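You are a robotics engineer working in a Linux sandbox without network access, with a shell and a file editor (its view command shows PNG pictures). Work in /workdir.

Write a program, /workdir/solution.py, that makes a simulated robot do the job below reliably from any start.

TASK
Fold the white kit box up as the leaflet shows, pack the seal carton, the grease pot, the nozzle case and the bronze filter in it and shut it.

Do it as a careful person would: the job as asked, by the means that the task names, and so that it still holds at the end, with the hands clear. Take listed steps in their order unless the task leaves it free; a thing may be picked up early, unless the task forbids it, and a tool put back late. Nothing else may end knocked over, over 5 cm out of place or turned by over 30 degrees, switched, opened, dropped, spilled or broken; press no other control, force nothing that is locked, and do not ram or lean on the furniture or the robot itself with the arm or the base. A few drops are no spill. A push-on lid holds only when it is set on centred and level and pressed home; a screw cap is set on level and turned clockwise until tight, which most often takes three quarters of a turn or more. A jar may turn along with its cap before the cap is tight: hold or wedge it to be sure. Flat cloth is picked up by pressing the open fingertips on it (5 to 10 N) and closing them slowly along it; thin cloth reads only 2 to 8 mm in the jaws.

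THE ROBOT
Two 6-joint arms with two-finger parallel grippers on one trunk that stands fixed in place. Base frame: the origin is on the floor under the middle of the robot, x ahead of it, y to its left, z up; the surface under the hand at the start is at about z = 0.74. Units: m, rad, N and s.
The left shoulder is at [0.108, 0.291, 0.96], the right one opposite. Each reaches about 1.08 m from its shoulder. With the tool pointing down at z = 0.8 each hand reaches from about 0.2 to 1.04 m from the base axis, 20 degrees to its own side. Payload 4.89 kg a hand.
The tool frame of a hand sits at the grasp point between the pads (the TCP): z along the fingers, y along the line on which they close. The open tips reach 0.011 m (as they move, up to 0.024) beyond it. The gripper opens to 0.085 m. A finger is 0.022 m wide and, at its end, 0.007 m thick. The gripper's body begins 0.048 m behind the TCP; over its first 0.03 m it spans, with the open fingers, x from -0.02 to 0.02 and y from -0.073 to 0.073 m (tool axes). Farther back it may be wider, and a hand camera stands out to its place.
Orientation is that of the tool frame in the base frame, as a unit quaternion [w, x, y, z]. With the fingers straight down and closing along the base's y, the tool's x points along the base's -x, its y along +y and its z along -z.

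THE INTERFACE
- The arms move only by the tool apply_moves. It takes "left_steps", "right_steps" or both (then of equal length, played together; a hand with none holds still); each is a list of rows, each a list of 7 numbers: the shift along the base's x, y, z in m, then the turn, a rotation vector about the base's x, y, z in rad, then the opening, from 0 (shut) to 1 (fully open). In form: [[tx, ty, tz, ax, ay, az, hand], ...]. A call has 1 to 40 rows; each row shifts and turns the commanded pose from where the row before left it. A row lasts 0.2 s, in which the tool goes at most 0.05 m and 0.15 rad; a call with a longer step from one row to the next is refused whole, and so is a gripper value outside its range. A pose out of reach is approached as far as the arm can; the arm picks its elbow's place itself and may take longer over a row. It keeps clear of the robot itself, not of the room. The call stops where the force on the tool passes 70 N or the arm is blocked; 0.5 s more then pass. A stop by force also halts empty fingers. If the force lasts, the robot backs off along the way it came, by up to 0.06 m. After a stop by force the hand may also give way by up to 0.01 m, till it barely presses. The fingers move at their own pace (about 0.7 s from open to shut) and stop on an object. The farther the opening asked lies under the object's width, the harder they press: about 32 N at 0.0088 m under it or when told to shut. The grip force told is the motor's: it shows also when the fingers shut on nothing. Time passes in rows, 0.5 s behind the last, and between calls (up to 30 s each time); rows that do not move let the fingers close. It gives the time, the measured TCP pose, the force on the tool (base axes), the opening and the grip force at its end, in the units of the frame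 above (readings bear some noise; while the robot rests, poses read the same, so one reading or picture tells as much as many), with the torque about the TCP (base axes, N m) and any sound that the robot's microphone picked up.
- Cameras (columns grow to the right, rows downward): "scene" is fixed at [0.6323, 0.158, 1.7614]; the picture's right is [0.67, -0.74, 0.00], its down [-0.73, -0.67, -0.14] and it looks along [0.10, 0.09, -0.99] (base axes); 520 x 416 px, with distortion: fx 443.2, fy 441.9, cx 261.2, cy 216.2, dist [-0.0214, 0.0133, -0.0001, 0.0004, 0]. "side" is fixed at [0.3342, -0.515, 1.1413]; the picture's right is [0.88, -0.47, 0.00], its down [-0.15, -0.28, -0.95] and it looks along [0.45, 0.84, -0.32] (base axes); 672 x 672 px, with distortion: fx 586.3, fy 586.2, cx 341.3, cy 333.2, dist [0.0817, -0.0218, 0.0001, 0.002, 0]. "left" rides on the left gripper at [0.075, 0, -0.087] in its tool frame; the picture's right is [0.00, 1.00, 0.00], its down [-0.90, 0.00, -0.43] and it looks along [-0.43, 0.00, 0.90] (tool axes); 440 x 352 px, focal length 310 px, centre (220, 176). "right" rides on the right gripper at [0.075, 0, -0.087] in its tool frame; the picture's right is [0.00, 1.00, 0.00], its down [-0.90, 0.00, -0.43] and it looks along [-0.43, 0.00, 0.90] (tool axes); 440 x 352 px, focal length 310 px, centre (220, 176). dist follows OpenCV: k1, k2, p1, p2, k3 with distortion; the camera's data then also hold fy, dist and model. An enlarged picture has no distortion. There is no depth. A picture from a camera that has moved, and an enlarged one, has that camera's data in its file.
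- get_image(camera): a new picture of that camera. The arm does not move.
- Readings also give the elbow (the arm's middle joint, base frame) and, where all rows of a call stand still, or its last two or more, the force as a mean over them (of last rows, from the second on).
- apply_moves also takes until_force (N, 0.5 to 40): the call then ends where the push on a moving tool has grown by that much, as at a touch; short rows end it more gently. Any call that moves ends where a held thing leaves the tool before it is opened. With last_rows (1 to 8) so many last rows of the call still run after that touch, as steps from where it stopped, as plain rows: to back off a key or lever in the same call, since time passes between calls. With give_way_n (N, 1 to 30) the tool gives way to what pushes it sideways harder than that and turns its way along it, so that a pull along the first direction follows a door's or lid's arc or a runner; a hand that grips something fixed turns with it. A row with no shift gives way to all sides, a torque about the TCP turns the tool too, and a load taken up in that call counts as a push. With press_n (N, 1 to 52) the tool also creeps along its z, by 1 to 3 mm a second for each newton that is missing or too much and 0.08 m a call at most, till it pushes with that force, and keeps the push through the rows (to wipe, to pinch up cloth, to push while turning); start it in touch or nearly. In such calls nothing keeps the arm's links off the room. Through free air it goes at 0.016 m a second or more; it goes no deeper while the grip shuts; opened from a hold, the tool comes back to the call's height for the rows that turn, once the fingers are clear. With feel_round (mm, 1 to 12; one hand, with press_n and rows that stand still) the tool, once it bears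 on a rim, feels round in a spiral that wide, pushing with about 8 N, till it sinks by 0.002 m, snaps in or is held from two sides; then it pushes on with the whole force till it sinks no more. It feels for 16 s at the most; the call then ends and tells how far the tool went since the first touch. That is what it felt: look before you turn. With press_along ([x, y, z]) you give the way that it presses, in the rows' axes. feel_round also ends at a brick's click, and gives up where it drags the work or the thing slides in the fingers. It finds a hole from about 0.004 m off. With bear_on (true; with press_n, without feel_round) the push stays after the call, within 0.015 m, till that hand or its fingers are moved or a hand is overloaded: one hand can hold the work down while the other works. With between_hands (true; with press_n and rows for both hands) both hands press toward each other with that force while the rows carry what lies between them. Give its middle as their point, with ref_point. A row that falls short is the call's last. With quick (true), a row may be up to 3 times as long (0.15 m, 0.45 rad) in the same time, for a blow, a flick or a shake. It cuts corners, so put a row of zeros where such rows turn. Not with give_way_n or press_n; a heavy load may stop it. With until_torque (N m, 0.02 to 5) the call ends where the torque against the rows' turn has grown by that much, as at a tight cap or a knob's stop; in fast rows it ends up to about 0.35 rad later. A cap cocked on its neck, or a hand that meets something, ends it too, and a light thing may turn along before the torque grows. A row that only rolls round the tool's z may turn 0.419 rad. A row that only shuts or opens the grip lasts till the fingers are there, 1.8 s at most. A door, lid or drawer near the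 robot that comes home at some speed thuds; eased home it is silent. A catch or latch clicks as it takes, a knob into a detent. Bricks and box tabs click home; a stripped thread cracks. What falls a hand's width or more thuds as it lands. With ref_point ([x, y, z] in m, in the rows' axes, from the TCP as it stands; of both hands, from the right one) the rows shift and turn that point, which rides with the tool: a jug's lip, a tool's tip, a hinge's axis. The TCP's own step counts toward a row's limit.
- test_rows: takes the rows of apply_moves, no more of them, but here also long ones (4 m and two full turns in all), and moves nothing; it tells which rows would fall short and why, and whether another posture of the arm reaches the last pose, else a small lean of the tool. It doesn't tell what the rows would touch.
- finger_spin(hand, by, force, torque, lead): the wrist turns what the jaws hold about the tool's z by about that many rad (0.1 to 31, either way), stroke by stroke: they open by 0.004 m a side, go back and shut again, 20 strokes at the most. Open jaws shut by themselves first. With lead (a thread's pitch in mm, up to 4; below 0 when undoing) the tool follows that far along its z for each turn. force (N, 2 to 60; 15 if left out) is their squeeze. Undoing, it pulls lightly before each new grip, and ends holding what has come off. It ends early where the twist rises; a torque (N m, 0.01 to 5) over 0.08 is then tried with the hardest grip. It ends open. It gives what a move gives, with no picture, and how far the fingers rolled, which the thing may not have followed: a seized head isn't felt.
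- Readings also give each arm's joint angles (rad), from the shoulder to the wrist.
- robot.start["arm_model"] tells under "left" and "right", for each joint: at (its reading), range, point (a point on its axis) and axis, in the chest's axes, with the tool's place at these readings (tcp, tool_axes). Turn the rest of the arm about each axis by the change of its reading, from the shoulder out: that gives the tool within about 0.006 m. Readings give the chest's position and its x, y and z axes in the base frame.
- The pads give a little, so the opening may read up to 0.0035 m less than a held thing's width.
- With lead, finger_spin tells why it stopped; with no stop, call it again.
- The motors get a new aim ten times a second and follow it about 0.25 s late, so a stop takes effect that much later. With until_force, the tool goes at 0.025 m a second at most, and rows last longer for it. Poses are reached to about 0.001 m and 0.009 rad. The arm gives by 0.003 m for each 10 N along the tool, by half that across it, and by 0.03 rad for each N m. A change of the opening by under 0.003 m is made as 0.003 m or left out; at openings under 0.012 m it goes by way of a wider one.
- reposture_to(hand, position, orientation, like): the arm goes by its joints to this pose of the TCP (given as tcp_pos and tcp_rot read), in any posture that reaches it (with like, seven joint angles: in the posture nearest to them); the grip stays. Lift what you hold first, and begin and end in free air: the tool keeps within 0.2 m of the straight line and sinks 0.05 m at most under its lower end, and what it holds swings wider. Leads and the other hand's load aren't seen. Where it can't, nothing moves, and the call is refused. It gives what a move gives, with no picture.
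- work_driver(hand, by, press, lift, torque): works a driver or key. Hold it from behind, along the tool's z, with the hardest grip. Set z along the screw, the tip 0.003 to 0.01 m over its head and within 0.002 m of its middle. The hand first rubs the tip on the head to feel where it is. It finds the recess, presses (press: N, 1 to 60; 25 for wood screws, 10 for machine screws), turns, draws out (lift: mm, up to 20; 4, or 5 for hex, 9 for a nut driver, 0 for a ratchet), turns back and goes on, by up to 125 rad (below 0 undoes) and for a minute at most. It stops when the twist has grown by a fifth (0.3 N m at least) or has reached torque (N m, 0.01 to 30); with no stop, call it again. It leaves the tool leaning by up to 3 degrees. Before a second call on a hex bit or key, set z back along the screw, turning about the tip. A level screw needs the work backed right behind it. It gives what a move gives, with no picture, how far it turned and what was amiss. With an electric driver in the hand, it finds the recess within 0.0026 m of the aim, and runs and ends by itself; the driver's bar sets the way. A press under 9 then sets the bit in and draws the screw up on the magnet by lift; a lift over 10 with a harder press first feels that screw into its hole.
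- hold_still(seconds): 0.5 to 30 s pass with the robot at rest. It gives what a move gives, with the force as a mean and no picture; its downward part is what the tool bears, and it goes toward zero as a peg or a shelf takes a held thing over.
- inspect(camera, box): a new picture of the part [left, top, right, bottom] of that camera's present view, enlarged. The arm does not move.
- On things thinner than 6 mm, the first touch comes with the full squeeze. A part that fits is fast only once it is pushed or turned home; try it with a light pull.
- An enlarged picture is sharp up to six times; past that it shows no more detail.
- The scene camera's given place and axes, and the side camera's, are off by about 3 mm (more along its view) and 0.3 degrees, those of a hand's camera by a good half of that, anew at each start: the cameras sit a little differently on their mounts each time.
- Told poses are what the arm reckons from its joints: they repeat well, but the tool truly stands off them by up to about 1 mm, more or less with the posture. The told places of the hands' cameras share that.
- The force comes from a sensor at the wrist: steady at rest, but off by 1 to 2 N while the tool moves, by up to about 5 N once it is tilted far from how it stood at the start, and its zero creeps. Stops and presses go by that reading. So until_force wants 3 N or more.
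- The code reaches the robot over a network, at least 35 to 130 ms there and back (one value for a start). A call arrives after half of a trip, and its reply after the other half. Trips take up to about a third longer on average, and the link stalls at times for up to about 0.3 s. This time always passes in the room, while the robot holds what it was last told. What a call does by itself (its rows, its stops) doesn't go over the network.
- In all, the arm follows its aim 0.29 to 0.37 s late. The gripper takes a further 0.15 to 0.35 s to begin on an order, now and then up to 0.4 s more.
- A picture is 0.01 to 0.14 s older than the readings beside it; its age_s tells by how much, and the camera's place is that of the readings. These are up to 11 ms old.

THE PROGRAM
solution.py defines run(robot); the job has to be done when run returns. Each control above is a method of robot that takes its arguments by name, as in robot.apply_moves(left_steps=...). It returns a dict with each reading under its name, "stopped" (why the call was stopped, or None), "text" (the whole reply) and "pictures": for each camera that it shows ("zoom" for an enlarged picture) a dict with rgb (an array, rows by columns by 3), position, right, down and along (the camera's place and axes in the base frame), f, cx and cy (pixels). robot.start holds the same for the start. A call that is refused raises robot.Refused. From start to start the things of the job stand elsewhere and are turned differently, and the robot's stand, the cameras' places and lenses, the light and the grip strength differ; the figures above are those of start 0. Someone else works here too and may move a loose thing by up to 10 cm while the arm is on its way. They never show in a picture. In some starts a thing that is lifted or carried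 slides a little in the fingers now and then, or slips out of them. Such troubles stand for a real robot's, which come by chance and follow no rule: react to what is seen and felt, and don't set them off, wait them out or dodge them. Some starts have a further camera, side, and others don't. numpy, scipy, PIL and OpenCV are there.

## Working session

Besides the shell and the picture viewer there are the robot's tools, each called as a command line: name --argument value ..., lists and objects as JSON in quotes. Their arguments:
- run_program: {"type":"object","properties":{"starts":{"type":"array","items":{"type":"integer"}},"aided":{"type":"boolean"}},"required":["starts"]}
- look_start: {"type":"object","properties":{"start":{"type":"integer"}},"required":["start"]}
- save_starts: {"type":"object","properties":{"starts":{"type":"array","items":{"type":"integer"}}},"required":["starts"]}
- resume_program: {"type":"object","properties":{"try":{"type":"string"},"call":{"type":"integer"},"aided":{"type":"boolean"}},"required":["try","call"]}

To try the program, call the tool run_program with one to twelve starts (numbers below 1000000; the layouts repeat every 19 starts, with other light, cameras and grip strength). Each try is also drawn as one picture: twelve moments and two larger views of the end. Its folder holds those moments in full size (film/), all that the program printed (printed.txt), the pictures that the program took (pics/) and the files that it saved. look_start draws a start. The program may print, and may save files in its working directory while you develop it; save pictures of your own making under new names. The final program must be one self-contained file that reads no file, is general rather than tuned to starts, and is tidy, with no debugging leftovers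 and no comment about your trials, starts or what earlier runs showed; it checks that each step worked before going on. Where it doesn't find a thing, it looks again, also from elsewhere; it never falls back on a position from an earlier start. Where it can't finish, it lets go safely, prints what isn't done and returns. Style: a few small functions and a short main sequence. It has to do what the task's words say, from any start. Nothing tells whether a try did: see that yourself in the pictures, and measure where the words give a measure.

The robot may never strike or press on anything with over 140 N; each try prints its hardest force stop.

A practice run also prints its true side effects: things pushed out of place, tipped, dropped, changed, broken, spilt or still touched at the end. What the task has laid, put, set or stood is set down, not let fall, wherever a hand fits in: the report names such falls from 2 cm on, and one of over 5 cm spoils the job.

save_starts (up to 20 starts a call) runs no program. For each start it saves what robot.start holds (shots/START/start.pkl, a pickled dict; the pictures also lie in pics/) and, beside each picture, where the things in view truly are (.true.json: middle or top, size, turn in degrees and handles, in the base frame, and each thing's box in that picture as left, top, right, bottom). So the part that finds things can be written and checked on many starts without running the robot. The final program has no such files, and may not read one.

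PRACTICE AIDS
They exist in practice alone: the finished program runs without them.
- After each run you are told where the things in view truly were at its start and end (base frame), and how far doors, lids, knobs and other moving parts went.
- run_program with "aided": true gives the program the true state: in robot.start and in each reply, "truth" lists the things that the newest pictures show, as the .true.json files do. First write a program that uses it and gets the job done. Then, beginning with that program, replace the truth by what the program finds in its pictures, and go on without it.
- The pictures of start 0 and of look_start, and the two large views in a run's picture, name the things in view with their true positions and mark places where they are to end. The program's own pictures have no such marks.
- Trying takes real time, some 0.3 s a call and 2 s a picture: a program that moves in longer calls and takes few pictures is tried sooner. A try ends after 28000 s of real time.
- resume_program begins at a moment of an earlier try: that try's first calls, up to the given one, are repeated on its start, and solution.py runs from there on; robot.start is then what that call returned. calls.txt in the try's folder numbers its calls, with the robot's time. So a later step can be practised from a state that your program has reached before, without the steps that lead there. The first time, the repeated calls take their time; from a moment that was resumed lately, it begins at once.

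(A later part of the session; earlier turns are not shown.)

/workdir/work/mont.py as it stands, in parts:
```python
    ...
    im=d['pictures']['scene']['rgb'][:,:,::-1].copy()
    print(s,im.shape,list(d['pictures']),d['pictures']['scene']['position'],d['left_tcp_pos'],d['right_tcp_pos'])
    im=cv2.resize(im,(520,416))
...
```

View /workdir/work/m0.png

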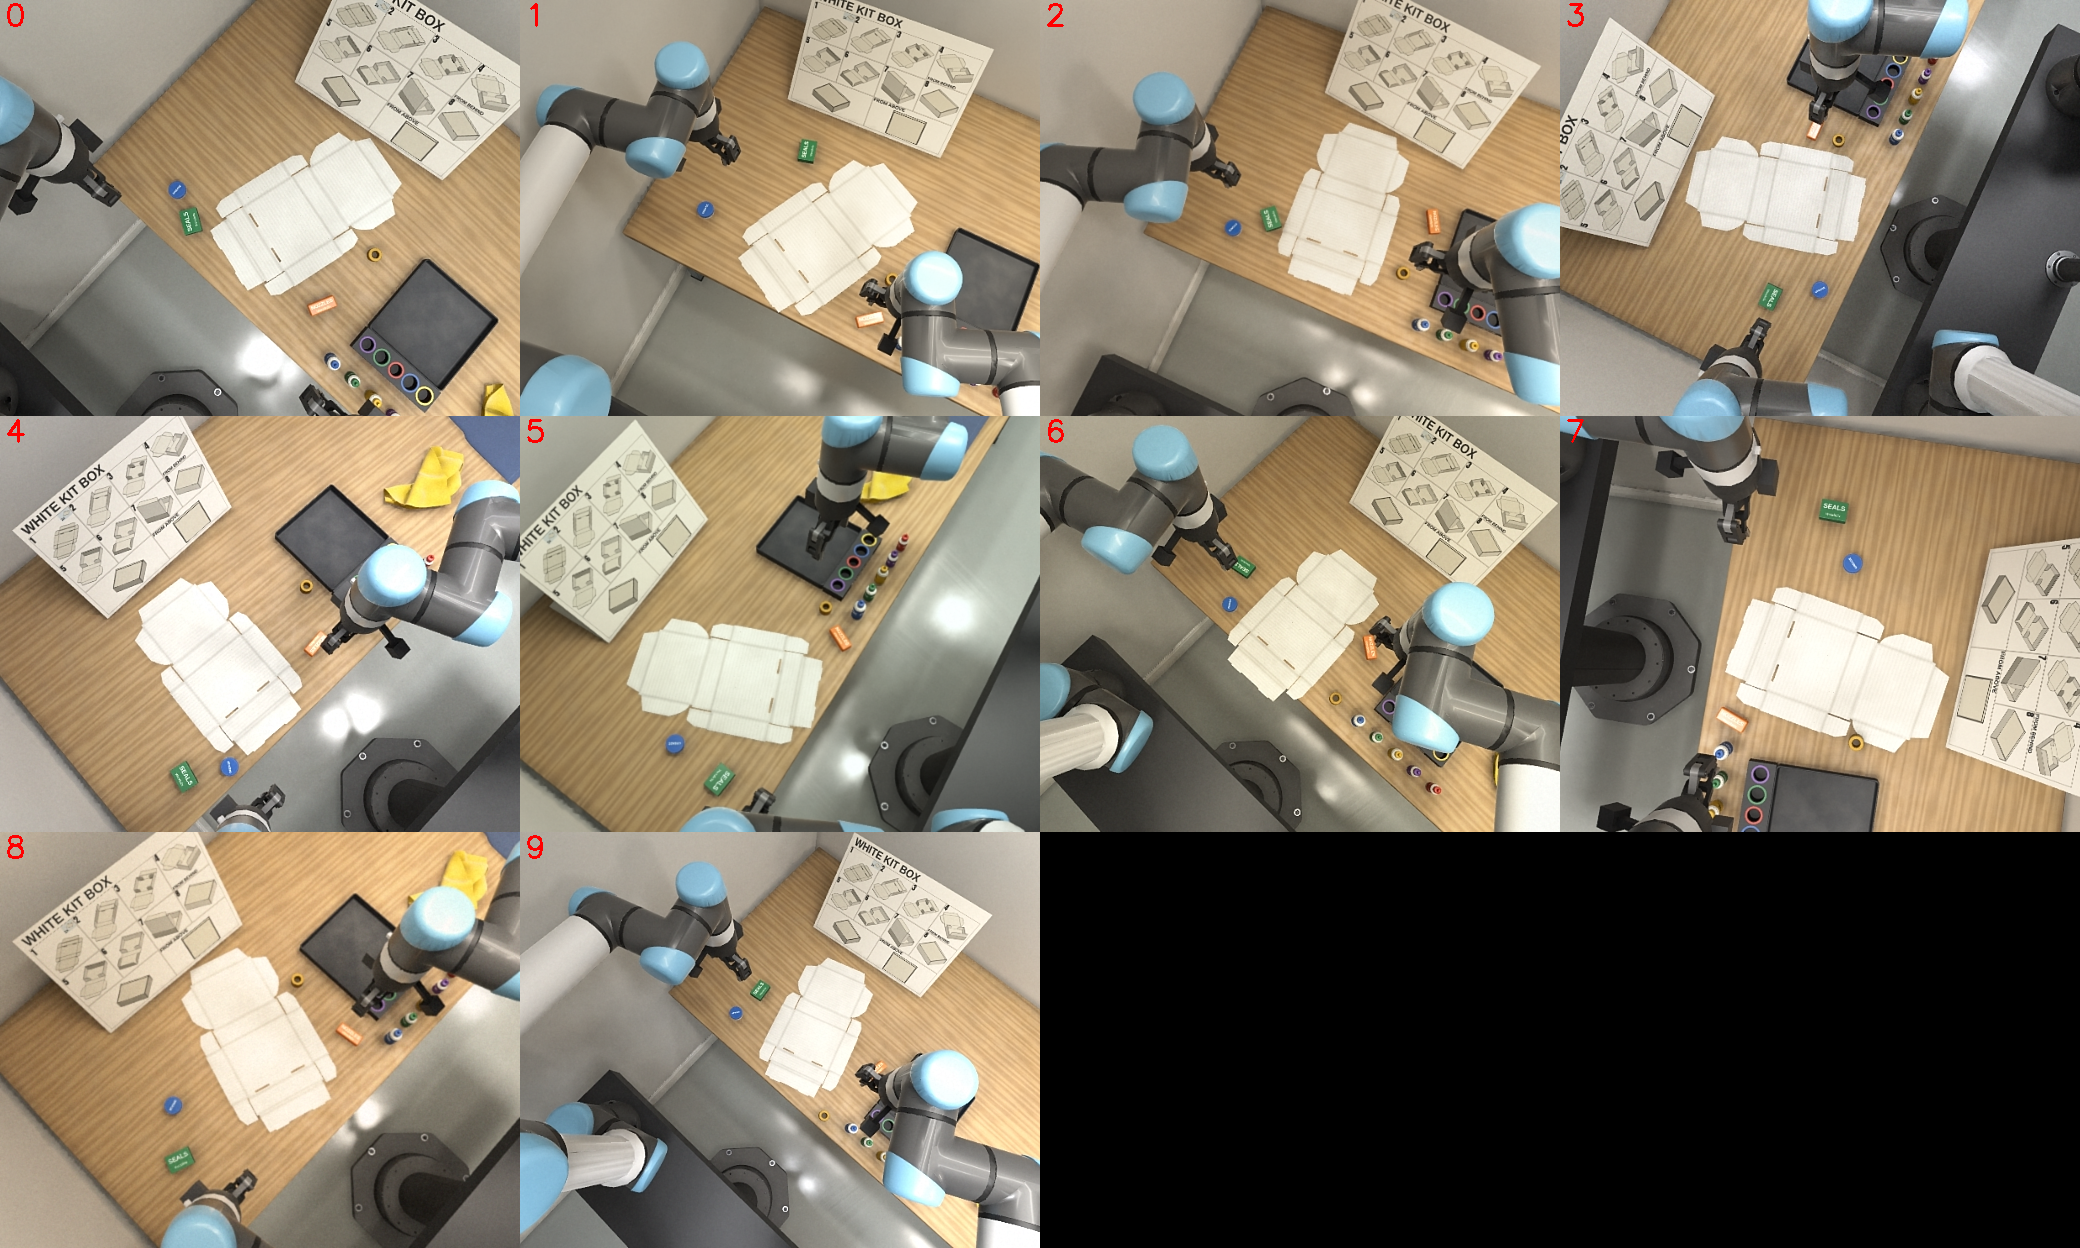

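View /workdir/work/m1.png

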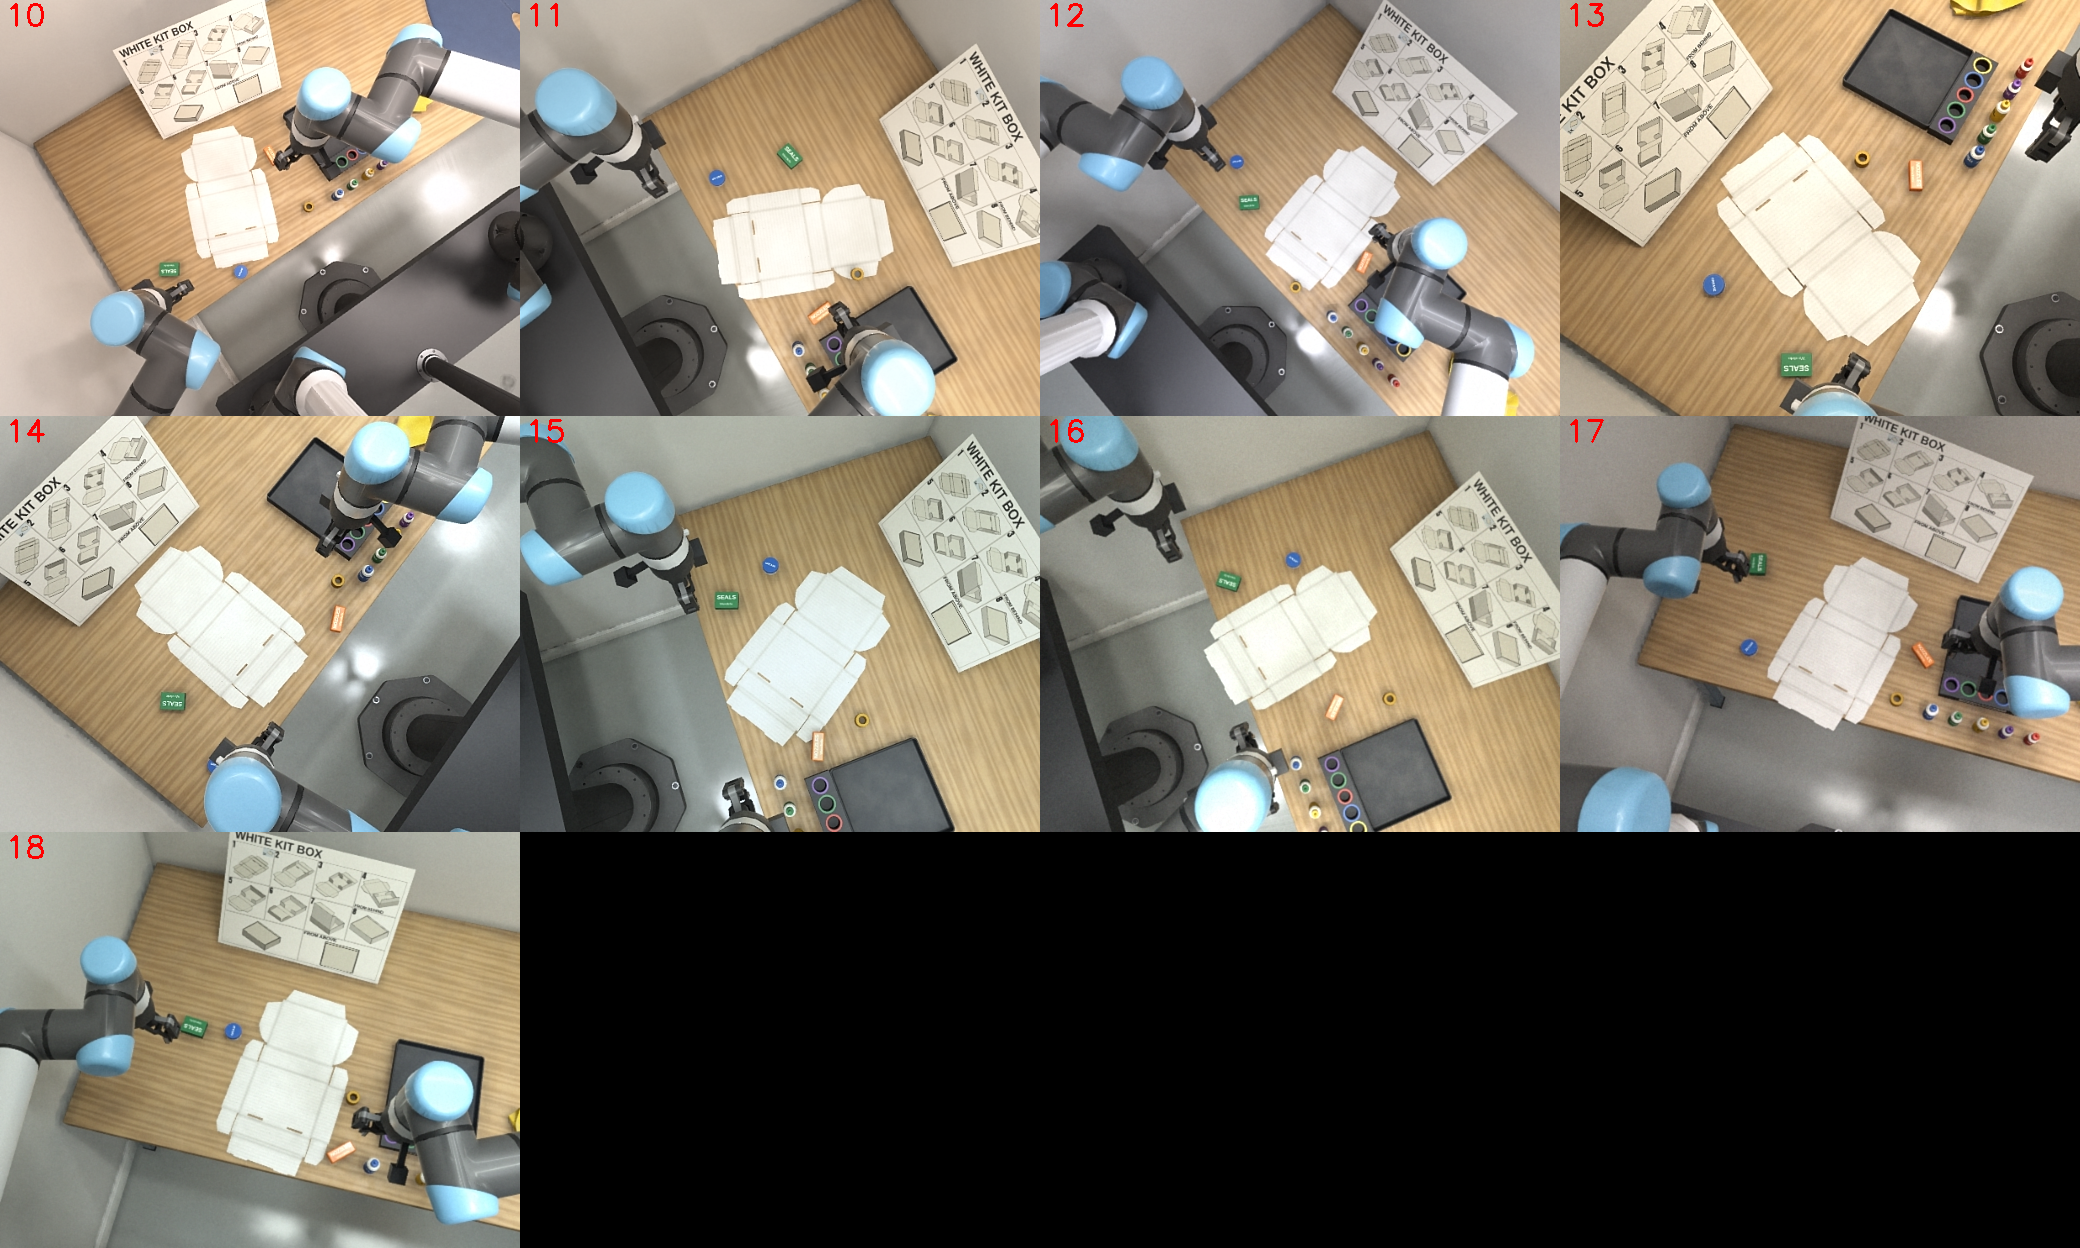

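```bash
cd /workdir; cat > solution.py <<'E'
import numpy as np, json
def run(robot):
    for t in robot.start['truth']: print(t)
    r=robot.inspect(camera='side',box=[425,190,672,410])
    print(r['text'], {k:(v['rgb'].shape,v['f']) for k,v in r['pictures'].items()})
    for b in ([470,205,570,265],[560,210,672,300],[450,250,560,310],[535,255,672,335],[440,295,620,400]):
        r=robot.inspect(camera='side',box=b)
        print({k:(v['rgb'].shape,v['f']) for k,v in r['pictures'].items()})
    r=robot.inspect(camera='scene',box=[200,120,420,305])
    r=robot.inspect(camera='scene',box=[290,0,520,190])
    r=robot.inspect(camera='side',box=[250,340,550,470])
    r=robot.inspect(camera='side',box=[230,20,420,260])
    print(r.keys())
    for t in r['truth']: print(t)
E
```

```text
(no output)
```

run_program --starts '[0]' --aided true

```text
start 0: the program ran to its end; ended at 1 s after 10 calls; force stops 0; side effects: none; picture: runs/002_start0/film.png
truly, at the start (base frame, m): white kit box middle [0.767, 0.197, 0.741], turned -105.0 degrees; seal carton middle [0.62, 0.364, 0.749], turned 58.0 degrees; white kit box inside top [0.769, 0.197, 0.743], turned -105.0 degrees; grease pot middle [0.652, 0.436, 0.75], turned 3.0 degrees; nozzle case middle [0.678, 0.017, 0.749], turned -26.0 degrees; bronze filter middle [0.843, 0.004, 0.751], turned 7.0 degrees; blue flush bottle middle [0.603, -0.074, 0.782], turned 22.0 degrees; green primer bottle middle [0.603, -0.132, 0.777], turned 22.0 degrees; yellow oil bottle middle [0.603, -0.19, 0.779], turned 22.0 degrees; purple threadlocker bottle middle [0.603, -0.248, 0.775], turned 22.0 degrees; white kit box left front ear middle [0.706, 0.326, 0.741], turned to -0.0 degrees (shut 90.0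, open 0.0); white kit box right front ear middle [0.649, 0.118, 0.741], turned to -0.0 degrees (shut 90.0, open 0.0); red sealant bottle middle [0.603, -0.306, 0.775], turned 22.0 degrees; black caddy middle [0.785, -0.19, 0.753], turned 0.0 degrees; white kit box inner wall middle [0.632, 0.234, 0.741], turned to 0.0 degrees (shut 90.0, open 0.0); white kit box right side middle [0.739, 0.093, 0.741], turned to 0.0 degrees (shut 90.0, open 0.0)
truly, at the end (base frame, m): white kit box middle [0.767, 0.197, 0.741], turned -105.0 degrees; seal carton middle [0.62, 0.364, 0.749], turned 58.0 degrees; white kit box inside top [0.769, 0.197, 0.743], turned -105.0 degrees; grease pot middle [0.652, 0.436, 0.75], turned 3.0 degrees; nozzle case middle [0.678, 0.017, 0.749], turned -26.0 degrees; bronze filter middle [0.843, 0.004, 0.751], turned 7.0 degrees; blue flush bottle middle [0.603, -0.074, 0.782], turned 22.0 degrees; green primer bottle middle [0.603, -0.132, 0.777], turned 22.0 degrees; yellow oil bottle middle [0.603, -0.19, 0.779], turned 22.0 degrees; purple threadlocker bottle middle [0.603, -0.248, 0.775], turned 22.0 degrees; white kit box left front ear middle [0.706, 0.326, 0.741], turned to -0.0 degrees (shut 90.0, open 0.0); white kit box right front ear middle [0.649, 0.118, 0.741], turned to -0.0 degrees (shut 90.0, open 0.0); red sealant bottle middle [0.603, -0.306, 0.775], turned 22.0 degrees; black caddy middle [0.785, -0.19, 0.753], turned 0.0 degrees; white kit box inner wall middle [0.632, 0.234, 0.741], turned to 0.0 degrees (shut 90.0, open 0.0); white kit box right side middle [0.739, 0.093, 0.741], turned to 0.0 degrees (shut 90.0, open 0.0)
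truly, parts that move: white kit box left front ear turns from 90 (shut) to 0 (open) degrees: -0 at the start, -0 to -0 on the way, -0 at the end; white kit box right front ear turns from 90 (shut) to 0 (open) degrees: -0 at the start, -0 to -0 on the way, -0 at the end; white kit box inner wall turns from 90 (shut) to 0 (open) degrees: 0 at the start, 0 to 0 on the way, 0 at the end; white kit box right side turns from 90 (shut) to 0 (open) degrees: 0 at the start, 0 to 0 on the way, 0 at the end
 0.741], 'size': [0.173, 0.138, 0.003], 'yaw': -105.0, 'tilt': 0, 'foot_top_z': [0.74, 0.743]}
{'name': 'seal carton', 'centre': [0.62, 0.364, 0.749], 'size': [0.056, 0.04, 0.018], 'yaw': 58.0, 'tilt': 0, 'foot_top_z': [0.74, 0.758]}
{'name': 'white kit box inside', 'top': [0.769, 0.197, 0.743], 'size': [0.146, 0.101], 'yaw': -105.0}
{'name': 'grease pot', 'centre': [0.652, 0.436, 0.75], 'size': [0.038, 0.038, 0.02], 'yaw': 3.0, 'tilt': 0, 'foot_top_z': [0.74, 0.76]}
{'name': 'nozzle case', 'centre': [0.678, 0.017, 0.749], 'size': [0.062, 0.026, 0.018], 'yaw': -26.0, 'tilt': 0, 'foot_top_z': [0.74, 0.758]}
{'name': 'bronze filter', 'centre': [0.843, 0.004, 0.751], 'size': [0.029, 0.029, 0.022], 'yaw': 7.0, 'tilt': 0, 'foot_top_z': [0.74, 0.762]}
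{'name': 'blue flush bottle', 'centre': [0.603, -0.074, 0.782], 'size': [0.027, 0.027, 0.084], 'yaw': 22.0, 'tilt': 0, 'foot_top_z': [0.74, 0.824]}
{'name': 'green primer bottle', 'centre': [0.603, -0.132, 0.777], 'size': [0.026, 0.026, 0.074], 'yaw': 22.0, 'tilt': 0, 'foot_top_z': [0.74, 0.814]}
{'name': 'yellow oil bottle', 'centre': [0.603, -0.19, 0.779], 'size': [0.026, 0.026, 0.078], 'yaw': 22.0, 'tilt': 0, 'foot_top_z': [0.74, 0.818]}
{'name': 'purple threadlocker bottle', 'centre': [0.603, -0.248, 0.775], 'size': [0.024, 0.024, 0.07], 'yaw': 22.0, 'tilt': 0, 'foot_top_z': [0.74, 0.81]}
{'name': 'white kit box left front ear', 'centre': [0.706, 0.326, 0.741], 'handles': [[0.684, 0.323, 0.741]], 'moves': 'turns', 'axis': [0.26, 0.96, 0.0], 'pivot': [0.732, 0.32, 0.741], 'now': -0.0, 'shut_open': [90.0, 0.0]}
{'name': 'white kit box right front ear', 'centre': [0.649, 0.118, 0.741], 'handles': [[0.63, 0.127, 0.741]], 'moves': 'turns', 'axis': [0.26, 0.96, 0.0], 'pivot': [0.675, 0.11, 0.741], 'now': -0.0, 'shut_open': [90.0, 0.0]}
{'name': 'red sealant bottle', 'centre': [0.603, -0.306, 0.775], 'size': [0.023, 0.023, 0.07], 'yaw': 22.0, 'tilt': 0, 'foot_top_z': [0.74, 0.81]}
{'name': 'black caddy', 'centre': [0.785, -0.19, 0.753], 'size': [0.262, 0.206, 0.026], 'yaw': 0.0, 'tilt': 0, 'foot_top_z': [0.74, 0.766]}
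{'name': 'white kit box inner wall', 'centre': [0.632, 0.234, 0.741], 'handles': [[0.619, 0.238, 0.741]], 'moves': 'turns', 'axis': [0.26, 0.96, 0.0], 'pivot': [0.652, 0.229, 0.741], 'now': 0.0, 'shut_open': [90.0, 0.0]}
{'name': 'white kit box right side', 'centre': [0.739, 0.093, 0.741], 'moves': 'turns', 'axis': [-0.96, 0.26, 0.0], 'pivot': [0.744, 0.114, 0.741], 'now': 0.0, 'shut_open': [90.0, 0.0]}
```

```bash
cd /workdir; ls runs/002_start0 runs/002_start0/pics; head -c 3000 runs/002_start0/printed.txt | tail -c 1200; grep -n "zoom" runs/002_start0/printed.txt | head; cat runs/002_start0/calls.txt
```

```text
runs/002_start0:
calls.txt
film
film.png
pics
printed.txt
solution.py

runs/002_start0/pics:
000_left.json
000_left.png
000_right.json
000_right.png
000_scene.json
000_scene.png
000_side.json
000_side.png
001_zoom.json
001_zoom.png
002_zoom.json
002_zoom.png
003_zoom.json
003_zoom.png
004_zoom.json
004_zoom.png
005_zoom.json
005_zoom.png
006_zoom.json
006_zoom.png
007_zoom.json
007_zoom.png
008_zoom.json
008_zoom.png
009_zoom.json
009_zoom.png
010_zoom.json
010_zoom.png
5, 0.11, 0.741], 'now': -0.0, 'shut_open': [90.0, 0.0]}
{'name': 'red sealant bottle', 'centre': [0.603, -0.306, 0.775], 'size': [0.023, 0.023, 0.07], 'yaw': 22.0, 'tilt': 0, 'foot_top_z': [0.74, 0.81]}
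{'name': 'black caddy', 'centre': [0.785, -0.19, 0.753], 'size': [0.262, 0.206, 0.026], 'yaw': 0.0, 'tilt': 0, 'foot_top_z': [0.74, 0.766]}
{'name': 'white kit box inner wall', 'centre': [0.632, 0.234, 0.741], 'handles': [[0.619, 0.238, 0.741]], 'moves': 'turns', 'axis': [0.26, 0.96, 0.0], 'pivot': [0.652, 0.229, 0.741], 'now': 0.0, 'shut_open': [90.0, 0.0]}
{'name': 'white kit box right side', 'centre': [0.739, 0.093, 0.741], 'moves': 'turns', 'axis': [-0.96, 0.26, 0.0], 'pivot': [0.744, 0.114, 0.741], 'now': 0.0, 'shut_open': [90.0, 0.0]}
2.81 times; it has an f, cx and cy of its own {'zoom': ((672, 672, 3), 1646.9)}
{'zoom': ((672, 672, 3), 4027.5)}
{'zoom': ((672, 672, 3), 3680.9)}
{'zoom': ((672, 672, 3), 3653.5)}
{'zoom': ((672, 672, 3), 3009.6)}
{'zoom': ((672, 672, 3), 2249.6)}
dict_keys(['stopped', 'text', '2.87 times; it has an f, cx and cy of its own', 'truth', 'pictures'])
{'name': 'white kit box', 'centre': [0.767, 0.197, 0.741], 'size': [0.173, 0.138, 0.003], 'yaw': -117:2.81 times; it has an f, cx and cy of its own {'zoom': ((672, 672, 3), 1646.9)}
18:{'zoom': ((672, 672, 3), 4027.5)}
19:{'zoom': ((672, 672, 3), 3680.9)}
20:{'zoom': ((672, 672, 3), 3653.5)}
21:{'zoom': ((672, 672, 3), 3009.6)}
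22:{'zoom': ((672, 672, 3), 2249.6)}
1 0.1 s inspect
2 0.1 s inspect
3 0.2 s inspect
4 0.2 s inspect
5 0.3 s inspect
6 0.4 s inspect
7 0.4 s inspect
8 0.5 s inspect
9 0.5 s inspect
10 0.6 s inspect
```

View /workdir/runs/002_start0/pics/001_zoom.png

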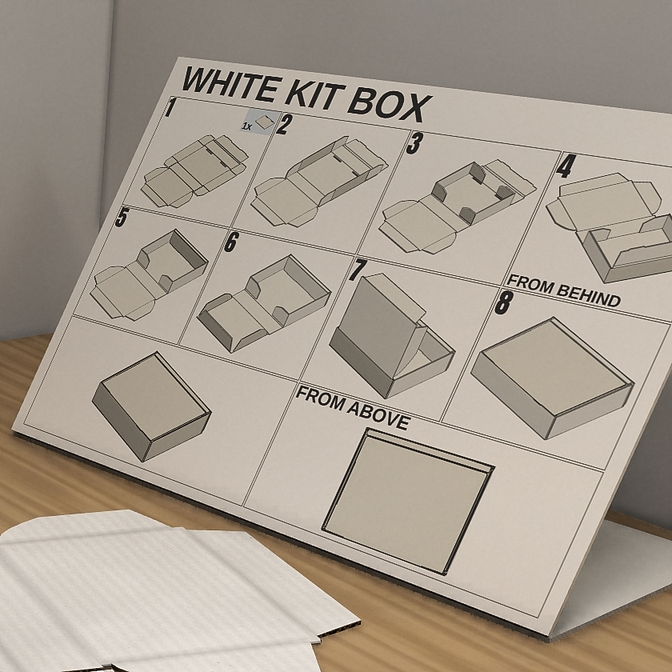

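```bash
cd /workdir; python3 -c "
import cv2,numpy as np
p='runs/002_start0/pics/%03d_zoom.png'
I=[cv2.imread(p%i) for i in range(2,11)]
print([i.shape for i in I])
cv2.imwrite('work/a.png',np.vstack([np.hstack([I[0][100:560],I[1][100:560]]),np.hstack([I[2][100:560],I[3][100:560]])]))
"
```

```text
[(672, 672, 3), (672, 672, 3), (672, 672, 3), (672, 672, 3), (672, 672, 3), (417, 520, 3), (417, 520, 3), (672, 672, 3), (672, 672, 3)]
```

View /workdir/work/a.png

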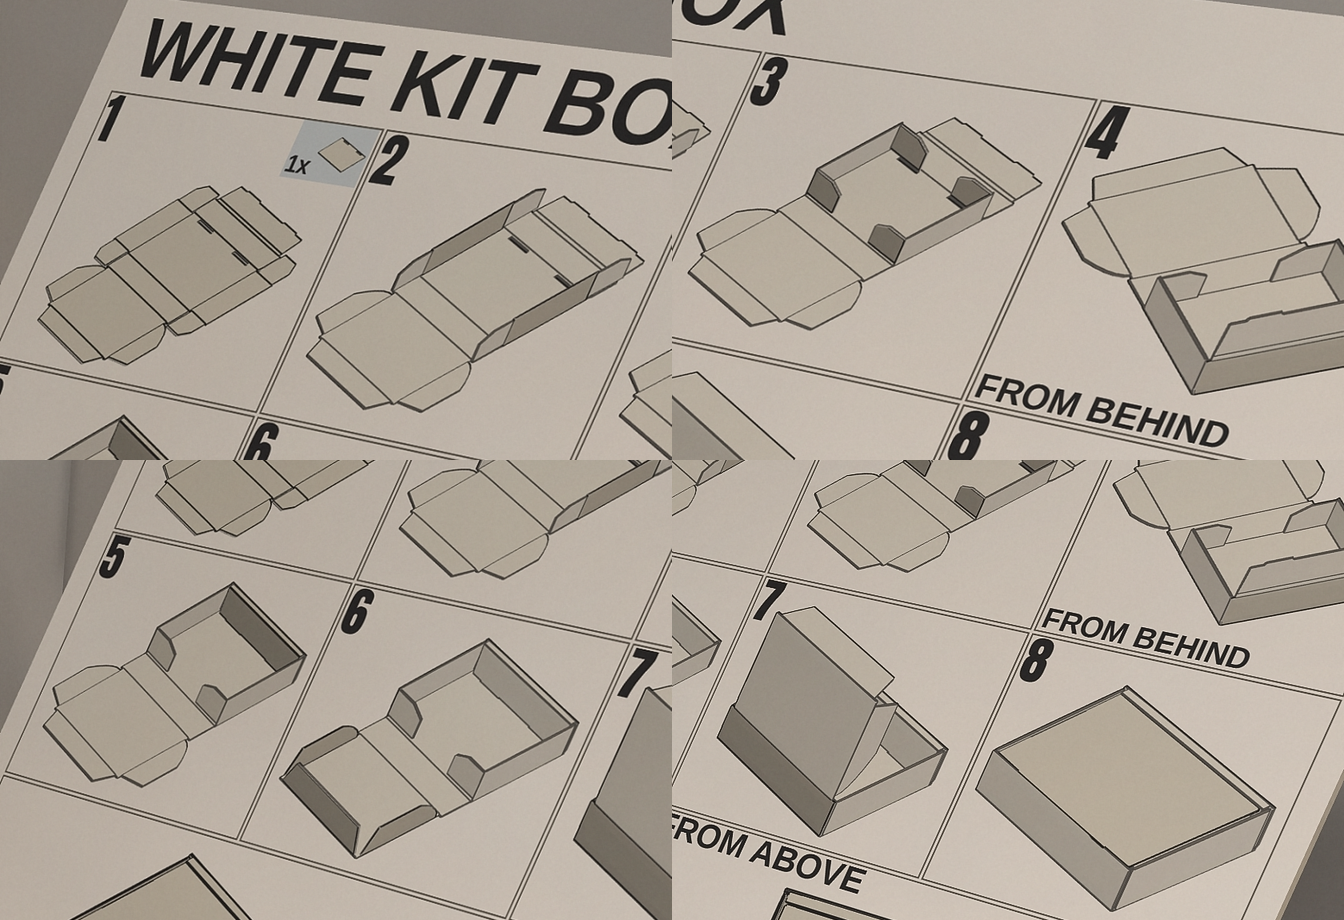

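View /workdir/runs/002_start0/pics/007_zoom.png

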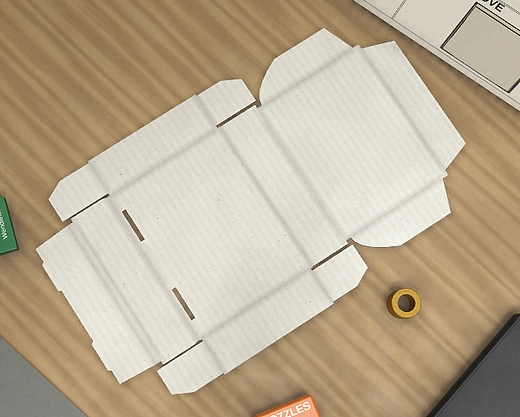

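View /workdir/runs/002_start0/pics/009_zoom.png

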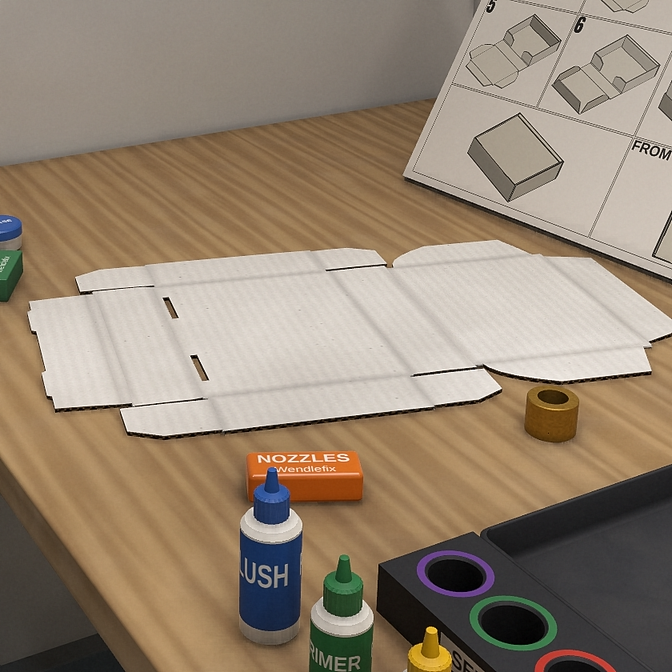

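View /workdir/runs/002_start0/pics/010_zoom.png

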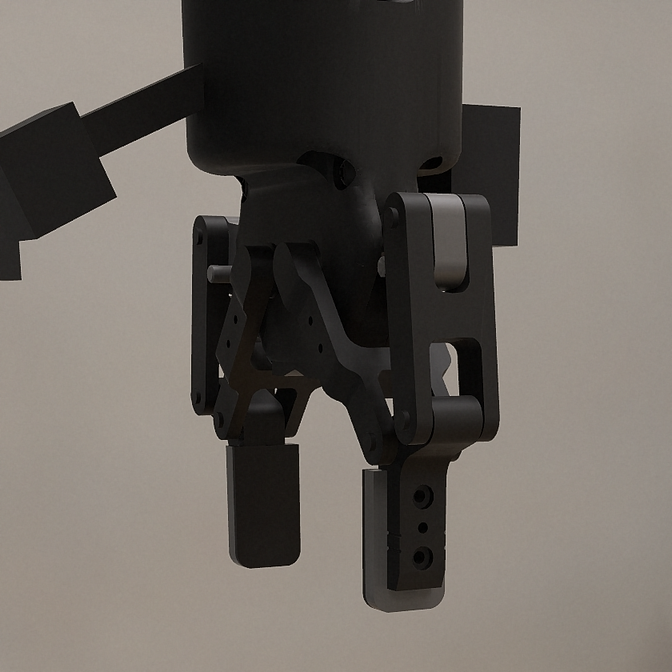

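```bash
cd /workdir; cat > solution.py <<'E'
import numpy as np, json
def run(robot):
    # tiles over the blank
    for cx,cy in [(240,225),(270,265),(290,185),(325,235),(345,165),(375,205),(305,210)]:
        r=robot.inspect(camera='scene',box=[cx-48,cy-38,cx+48,cy+38])
    r=robot.apply_moves(right_steps=[[0.02,0.04,-0.02,0,0,0,1]]*5)
    print(r['text']); print(r.keys()); print(r['pictures'].keys())
    r=robot.apply_moves(right_steps=[[0,0,0,0,0,0,0]])
    print(r['text'])
    r=robot.inspect(camera='side',box=[200,150,450,400])
    r=robot.test_rows(right_steps=[[0,0,0,0,0,3,0]])
    print(r)
E
```

```text
(no output)
```

run_program --starts '[0]' --aided true

```text
start 0: the program ran to its end; ended at 4 s after 11 calls; force stops 0; side effects: none; picture: runs/003_start0/film.png
truly, at the start (base frame, m): white kit box middle [0.767, 0.197, 0.741], turned -105.0 degrees; seal carton middle [0.62, 0.364, 0.749], turned 58.0 degrees; white kit box inside top [0.769, 0.197, 0.743], turned -105.0 degrees; grease pot middle [0.652, 0.436, 0.75], turned 3.0 degrees; nozzle case middle [0.678, 0.017, 0.749], turned -26.0 degrees; bronze filter middle [0.843, 0.004, 0.751], turned 7.0 degrees; blue flush bottle middle [0.603, -0.074, 0.782], turned 22.0 degrees; green primer bottle middle [0.603, -0.132, 0.777], turned 22.0 degrees; yellow oil bottle middle [0.603, -0.19, 0.779], turned 22.0 degrees; purple threadlocker bottle middle [0.603, -0.248, 0.775], turned 22.0 degrees; white kit box left front ear middle [0.706, 0.326, 0.741], turned to -0.0 degrees (shut 90.0, open 0.0); white kit box right front ear middle [0.649, 0.118, 0.741], turned to -0.0 degrees (shut 90.0, open 0.0); red sealant bottle middle [0.603, -0.306, 0.775], turned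 22.0 degrees; black caddy middle [0.785, -0.19, 0.753], turned 0.0 degrees; white kit box inner wall middle [0.632, 0.234, 0.741], turned to 0.0 degrees (shut 90.0, open 0.0); white kit box right side middle [0.739, 0.093, 0.741], turned to 0.0 degrees (shut 90.0, open 0.0)
truly, at the end (base frame, m): white kit box middle [0.767, 0.197, 0.741], turned -105.0 degrees; seal carton middle [0.62, 0.364, 0.749], turned 58.0 degrees; white kit box inside top [0.769, 0.197, 0.743], turned -105.0 degrees; grease pot middle [0.652, 0.436, 0.75], turned 3.0 degrees; nozzle case middle [0.678, 0.017, 0.749], turned -26.0 degrees; bronze filter middle [0.843, 0.004, 0.751], turned 7.0 degrees; white kit box right front ear middle [0.649, 0.118, 0.741], turned to -0.0 degrees (shut 90.0, open 0.0); white kit box front wall middle [0.679, 0.221, 0.741], turned to -0.0 degrees (shut 90.0, open 0.0); white kit box right side middle [0.739, 0.093, 0.741], turned to 0.0 degrees (shut 90.0, open 0.0); white kit box wall top middle [0.656, 0.228, 0.741], turned to -0.0 degrees (shut 90.0, open 0.0); white kit box inner wall middle [0.632, 0.234, 0.741], turned to 0.0 degrees (shut 90.0, open 0.0); white kit box right back ear middle [0.826, 0.07, 0.741], turned to 0.0 degrees (shut 90.0, open 0.0); blue flush bottle middle [0.603, -0.074, 0.782], turned 22.0 degrees; white kit box left front ear middle [0.706, 0.326, 0.741], turned to -0.0 degrees (shut 90.0, open 0.0); white kit box back wall middle [0.855, 0.174, 0.741], turned to -0.0 degrees (shut 90.0, open 0.0); white kit box left side middle [0.796, 0.302, 0.741], turned to 0.0 degrees (shut 90.0, open 0.0)
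truly, parts that move: white kit box left front ear turns from 90 (shut) to 0 (open) degrees: -0 at the start, -0 to -0 on the way, -0 at the end; white kit box right front ear turns from 90 (shut) to 0 (open) degrees: -0 at the start, -0 to -0 on the way, -0 at the end; white kit box inner wall turns from 90 (shut) to 0 (open) degrees: 0 at the start, 0 to 0 on the way, 0 at the end; white kit box right side turns from 90 (shut) to 0 (open) degrees: 0 at the start, 0 to 0 on the way, 0 at the end; white kit box front wall turns from 90 (shut) to 0 (open) degrees: -0 at the start, -0 to -0 on the way, -0 at the end; white kit box wall top turns from 90 (shut) to 0 (open) degrees: -0 at the start, -0 to -0 on the way, -0 at the end; white kit box right back ear turns from 90 (shut) to 0 (open) degrees: 0 at the start, 0 to 0 on the way, 0 at the end; white kit box back wall turns from 90 (shut) to 0 (open) degrees: -0 at the start, -0 to -0 on the way, -0 at the end
 inside', 'top': [0.769, 0.197, 0.743], 'size': [0.146, 0.101], 'yaw': -105.0}, {'name': 'grease pot', 'centre': [0.652, 0.436, 0.75], 'size': [0.038, 0.038, 0.02], 'yaw': 3.0, 'tilt': 0, 'foot_top_z': [0.74, 0.76]}, {'name': 'nozzle case', 'centre': [0.678, 0.017, 0.749], 'size': [0.062, 0.026, 0.018], 'yaw': -26.0, 'tilt': 0, 'foot_top_z': [0.74, 0.758]}, {'name': 'bronze filter', 'centre': [0.843, 0.004, 0.751], 'size': [0.029, 0.029, 0.022], 'yaw': 7.0, 'tilt': 0, 'foot_top_z': [0.74, 0.762]}, {'name': 'white kit box right front ear', 'centre': [0.649, 0.118, 0.741], 'handles': [[0.63, 0.127, 0.741]], 'moves': 'turns', 'axis': [0.26, 0.96, 0.0], 'pivot': [0.675, 0.11, 0.741], 'now': -0.0, 'shut_open': [90.0, 0.0]}, {'name': 'white kit box front wall', 'centre': [0.679, 0.221, 0.741], 'moves': 'turns', 'axis':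 [0.26, 0.96, 0.0], 'pivot': [0.7, 0.216, 0.741], 'now': -0.0, 'shut_open': [90.0, 0.0]}, {'name': 'white kit box right side', 'centre': [0.739, 0.093, 0.741], 'moves': 'turns', 'axis': [-0.96, 0.26, 0.0], 'pivot': [0.744, 0.114, 0.741], 'now': 0.0, 'shut_open': [90.0, 0.0]}, {'name': 'white kit box wall top', 'centre': [0.656, 0.228, 0.741], 'moves': 'turns', 'axis': [0.26, 0.96, 0.0], 'pivot': [0.659, 0.227, 0.741], 'now': -0.0, 'shut_open': [90.0, 0.0]}, {'name': 'white kit box inner wall', 'centre': [0.632, 0.234, 0.741], 'handles': [[0.619, 0.238, 0.741]], 'moves': 'turns', 'axis': [0.26, 0.96, 0.0], 'pivot': [0.652, 0.229, 0.741], 'now': 0.0, 'shut_open': [90.0, 0.0]}, {'name': 'white kit box right back ear', 'centre': [0.826, 0.07, 0.741], 'handles': [[0.844, 0.069, 0.741]], 'moves': 'turns', 'axis': [-0.26, -0.96, 0.0], 'pivot': [0.802, 0.075, 0.741], 'now': 0.0, 'shut_open': [90.0, 0.0]}, {'name': 'blue flush bottle', 'centre': [0.603, -0.074, 0.782], 'size': [0.027, 0.027, 0.084], 'yaw': 22.0, 'tilt': 0, 'foot_top_z': [0.74, 0.824]}, {'name': 'white kit box left front ear', 'centre': [0.706, 0.326, 0.741], 'handles': [[0.684, 0.323, 0.741]], 'moves': 'turns', 'axis': [0.26, 0.96, 0.0], 'pivot': [0.732, 0.32, 0.741], 'now': -0.0, 'shut_open': [90.0, 0.0]}, {'name': 'white kit box back wall', 'centre': [0.855, 0.174, 0.741], 'moves': 'turns', 'axis': [-0.26, -0.96, 0.0], 'pivot': [0.834, 0.179, 0.741], 'now': -0.0, 'shut_open': [90.0, 0.0]}, {'name': 'white kit box left side', 'centre': [0.796, 0.302, 0.741], 'moves': 'turns', 'axis': [0.96, -0.26, 0.0], 'pivot': [0.79, 0.281, 0.741], 'now': 0.0, 'shut_open': [90.0, 0.0]}], 'pictures': {}}
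```

```bash
cd /workdir; cut -c1-900 runs/003_start0/printed.txt; ls runs/003_start0/pics; cat runs/003_start0/calls.txt; cat > work/rect.py <<'E'
import cv2,json,numpy as np,glob
def load(p):
    c=json.load(open(p[:-4]+'.json')); c['bgr']=cv2.imread(p); return c
def proj(c,P):
    d=np.asarray(P,float)-np.array(c['position'])
    x=d@np.array(c['right']);y=d@np.array(c['down']);z=d@np.array(c['along'])
    x=x/z;y=y/z
    if 'dist' in c:
        k1,k2,p1,p2,k3=c['dist'];r2=x*x+y*y;k=1+k1*r2+k2*r2*r2+k3*r2**3
        x,y=x*k+2*p1*x*y+p2*(r2+2*x*x),y*k+p1*(r2+2*y*y)+2*p2*x*y
    return np.stack([c['f']*x+c['cx'],c.get('fy',c['f'])*y+c['cy']],-1)
if __name__=='__main__':
    yaw=np.radians(-105+90); O=np.array([0.767,0.197])
    u=np.array([np.cos(yaw),np.sin(yaw)]);v=np.array([-u[1],u[0]])
    res=0.00025
    U,V=np.meshgrid(np.arange(-0.19,0.30,res),np.arange(0.15,-0.15,-res))
    P=np.dstack([O[0]+U*u[0]+V*v[0],O[1]+U*u[1]+V*v[1],U*0+0.743])
    acc=np.zeros(U.shape+(3,));W=np.zeros(U.shape)
    for i in range(1,8):
        c=load(f'runs/003_start0/pics/{i:03d}_zoom.png'); q=proj(c,P).astype(np.float32)
        h,w=c['bgr'].shape[:2]
        im=cv2.remap(c['bgr'],q[...,0]-.5,q[...,1]-.5,cv2.INTER_CUBIC)
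        wt=np.clip(np.minimum(np.minimum(q[...,0],w-q[...,0]),np.minimum(q[...,1],h-q[...,1]))-2,0,None)
        acc+=im*wt[...,None];W+=wt
    im=(acc/np.maximum(W,1e-6)[...,None]).astype(np.uint8)
    cv2.imwrite('work/blank_raw.png',im)
    for x in np.arange(-0.18,0.3,0.02):
        X=int(round((x+0.19)/res)); cv2.line(im,(X,0),(X,15),(0,0,255),1); cv2.putText(im,'%d'%round(x*1000),(X-15,30),0,0.5,(0,0,255))
    for y in np.arange(-0.14,0.15,0.02):
        Y=int(round((0.15-y)/res)); cv2.line(im,(0,Y),(15,Y),(0,0,255),1); cv2.putText(im,'%d'%round(y*1000),(17,Y+5),0,0.5,(0,0,255))
    cv2.imwrite('work/a.png',im)
E
python3 work/rect.py
```

```text
time_s: 2.1
left_tcp_pos: [0.5713, 0.4675, 1.0682]
left_tcp_rot: [0.0, 0.0, 1.0, 0.0]
left_ft_force: [-0.3, 0.1, -0.2]
left_ft_torque: [-0.01, -0.02, 0.0]
left_finger_gap: 0.0851
left_grip_force: 0.1
left_joint angles: [-0.356, 0.026, 0.0, 1.737, 1.763, 1.571, -0.356]
left_elbow: [0.0729, 0.4169, 1.3851]
right_tcp_pos: [0.6559, 0.1346, 0.9716]
right_tcp_rot: [-0.001, 0.0, 1.0, -0.002]
right_ft_force: [-0.5, 0.0, -1.0]
right_ft_torque: [0.02, -0.07, -0.03]
right_finger_gap: 0.0851
right_grip_force: 0.1
right_joint angles: [0.585, 0.829, 0.0, 0.827, 1.653, 1.573, 0.585]
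right_elbow: [0.3172, -0.241, 1.2468]
right joints allow a turn about the tool's z of: [2.443, -3.491]
chest position: [-0.0001, -0.0, 0.96]
chest axes: [[1.0, 0.0001, 0.0], [-0.0001, 1.0, -0.0001], [0.0, 0.0001, 1.0]]
dict_keys(['stopped', 'text', 'time_s', 'left_tcp_pos', 'left_tcp_rot', 'left_ft_force', 'left_ft_torque', 'left_finger_gap', 'left_grip_force', 'left_joint angles', 'left_elbow', 'right_tcp_pos', 'right_tcp_rot', 'right_ft_force', 'right_ft_torque', 'right_finger_gap', 'right_grip_force', 'right_joint angles', 'right_elbow', "right joints allow a turn about the tool's z of", 'chest position', 'chest axes', 'truth', 'pictures'])
dict_keys([])
time_s: 4.2
left_tcp_pos: [0.5714, 0.4674, 1.0682]
left_tcp_rot: [0.0, 0.0, 1.0, 0.0]
left_ft_force: [-0.2, -0.1, -0.2]
left_mean force: [-0.25, 0.06, -0.12]
left_ft_torque: [0.01, -0.01, 0.01]
left_finger_gap: 0.0851
left_grip_force: 0.1
left_joint angles: [-0.356, 0.026, 0.0, 1.737, 1.761, 1.571, -0.356]
left_elbow: [0.0729, 0.4169, 1.3851]
right_tcp_pos: [0.6563, 0.1353, 0.9708]
right_tcp_rot: [0.0, 0.0, 1.0, -0.001]
right_ft_force: [-0.2, -0.4, -0.7]
right_mean force: [-0.01, -0.4, -0.62]
right_ft_torque: [0.05, -0.02, -0.01]
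right_finger_gap: 0.0
right_grip_force: 24.7
right_joint angles: [0.585, 0.829, 0.0, 0.829, 1.656, 1.571, 0.585]
right_elbow: [0.318, -0.2408, 1.247]
right joints allow a turn about the tool's z of: [2.443, -3.491]
chest position: [-0.0001, -0.0001, 0.96]
chest axes: [[1.0, 0.0, 0.0], [0.0, 1.0, 0.0], [0.0, 0.0, 1.0]]
{'stopped': None, 'text': 'every row is in reach', 'every row is in reach': '', 'truth': [{'name': 'white kit box', 'centre': [0.767, 0.197, 0.741], 'size': [0.173, 0.138, 0.003], 'yaw': -105.0, 'tilt': 0, 'foot_top_z': [0.74, 0.743]}, {'name': 'seal carton', 'centre': [0.62, 0.364, 0.749], 'size': [0.056, 0.04, 0.018], 'yaw': 58.0, 'tilt': 0, 'foot_top_z': [0.74, 0.758]}, {'name': 'white kit box inside', 'top': [0.769, 0.197, 0.743], 'size': [0.146, 0.101], 'yaw': -105.0}, {'name': 'grease pot', 'centre': [0.652, 0.436, 0.75], 'size': [0.038, 0.038, 0.02], 'yaw': 3.0, 'tilt': 0, 'foot_top_z': [0.74, 0.76]}, {'name': 'nozzle case', 'centre': [0.678, 0.017, 0.749], 'size': [0.062, 0.026, 0.018], 'yaw': -26.0, 'tilt': 0, 'foot_top_z': [0.74, 0.758]}, {'name': 'bronze filter', 'centre': [0.843, 0.004, 0.751], 'size': [0.029, 0.029, 0.022], 'yaw': 7.0, 'tilt': 0, 'foot_top_z': [0.74, 0.762]}
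000_left.json
000_left.png
000_right.json
000_right.png
000_scene.json
000_scene.png
000_side.json
000_side.png
001_zoom.json
001_zoom.png
002_zoom.json
002_zoom.png
003_zoom.json
003_zoom.png
004_zoom.json
004_zoom.png
005_zoom.json
005_zoom.png
006_zoom.json
006_zoom.png
007_zoom.json
007_zoom.png
010_zoom.json
010_zoom.png
1 0.1 s inspect
2 0.1 s inspect
3 0.2 s inspect
4 0.2 s inspect
5 0.3 s inspect
6 0.3 s inspect
7 0.4 s inspect
8 2.1 s apply_moves
9 4.2 s apply_moves
10 4.3 s inspect
11 4.3 s test_rows
```

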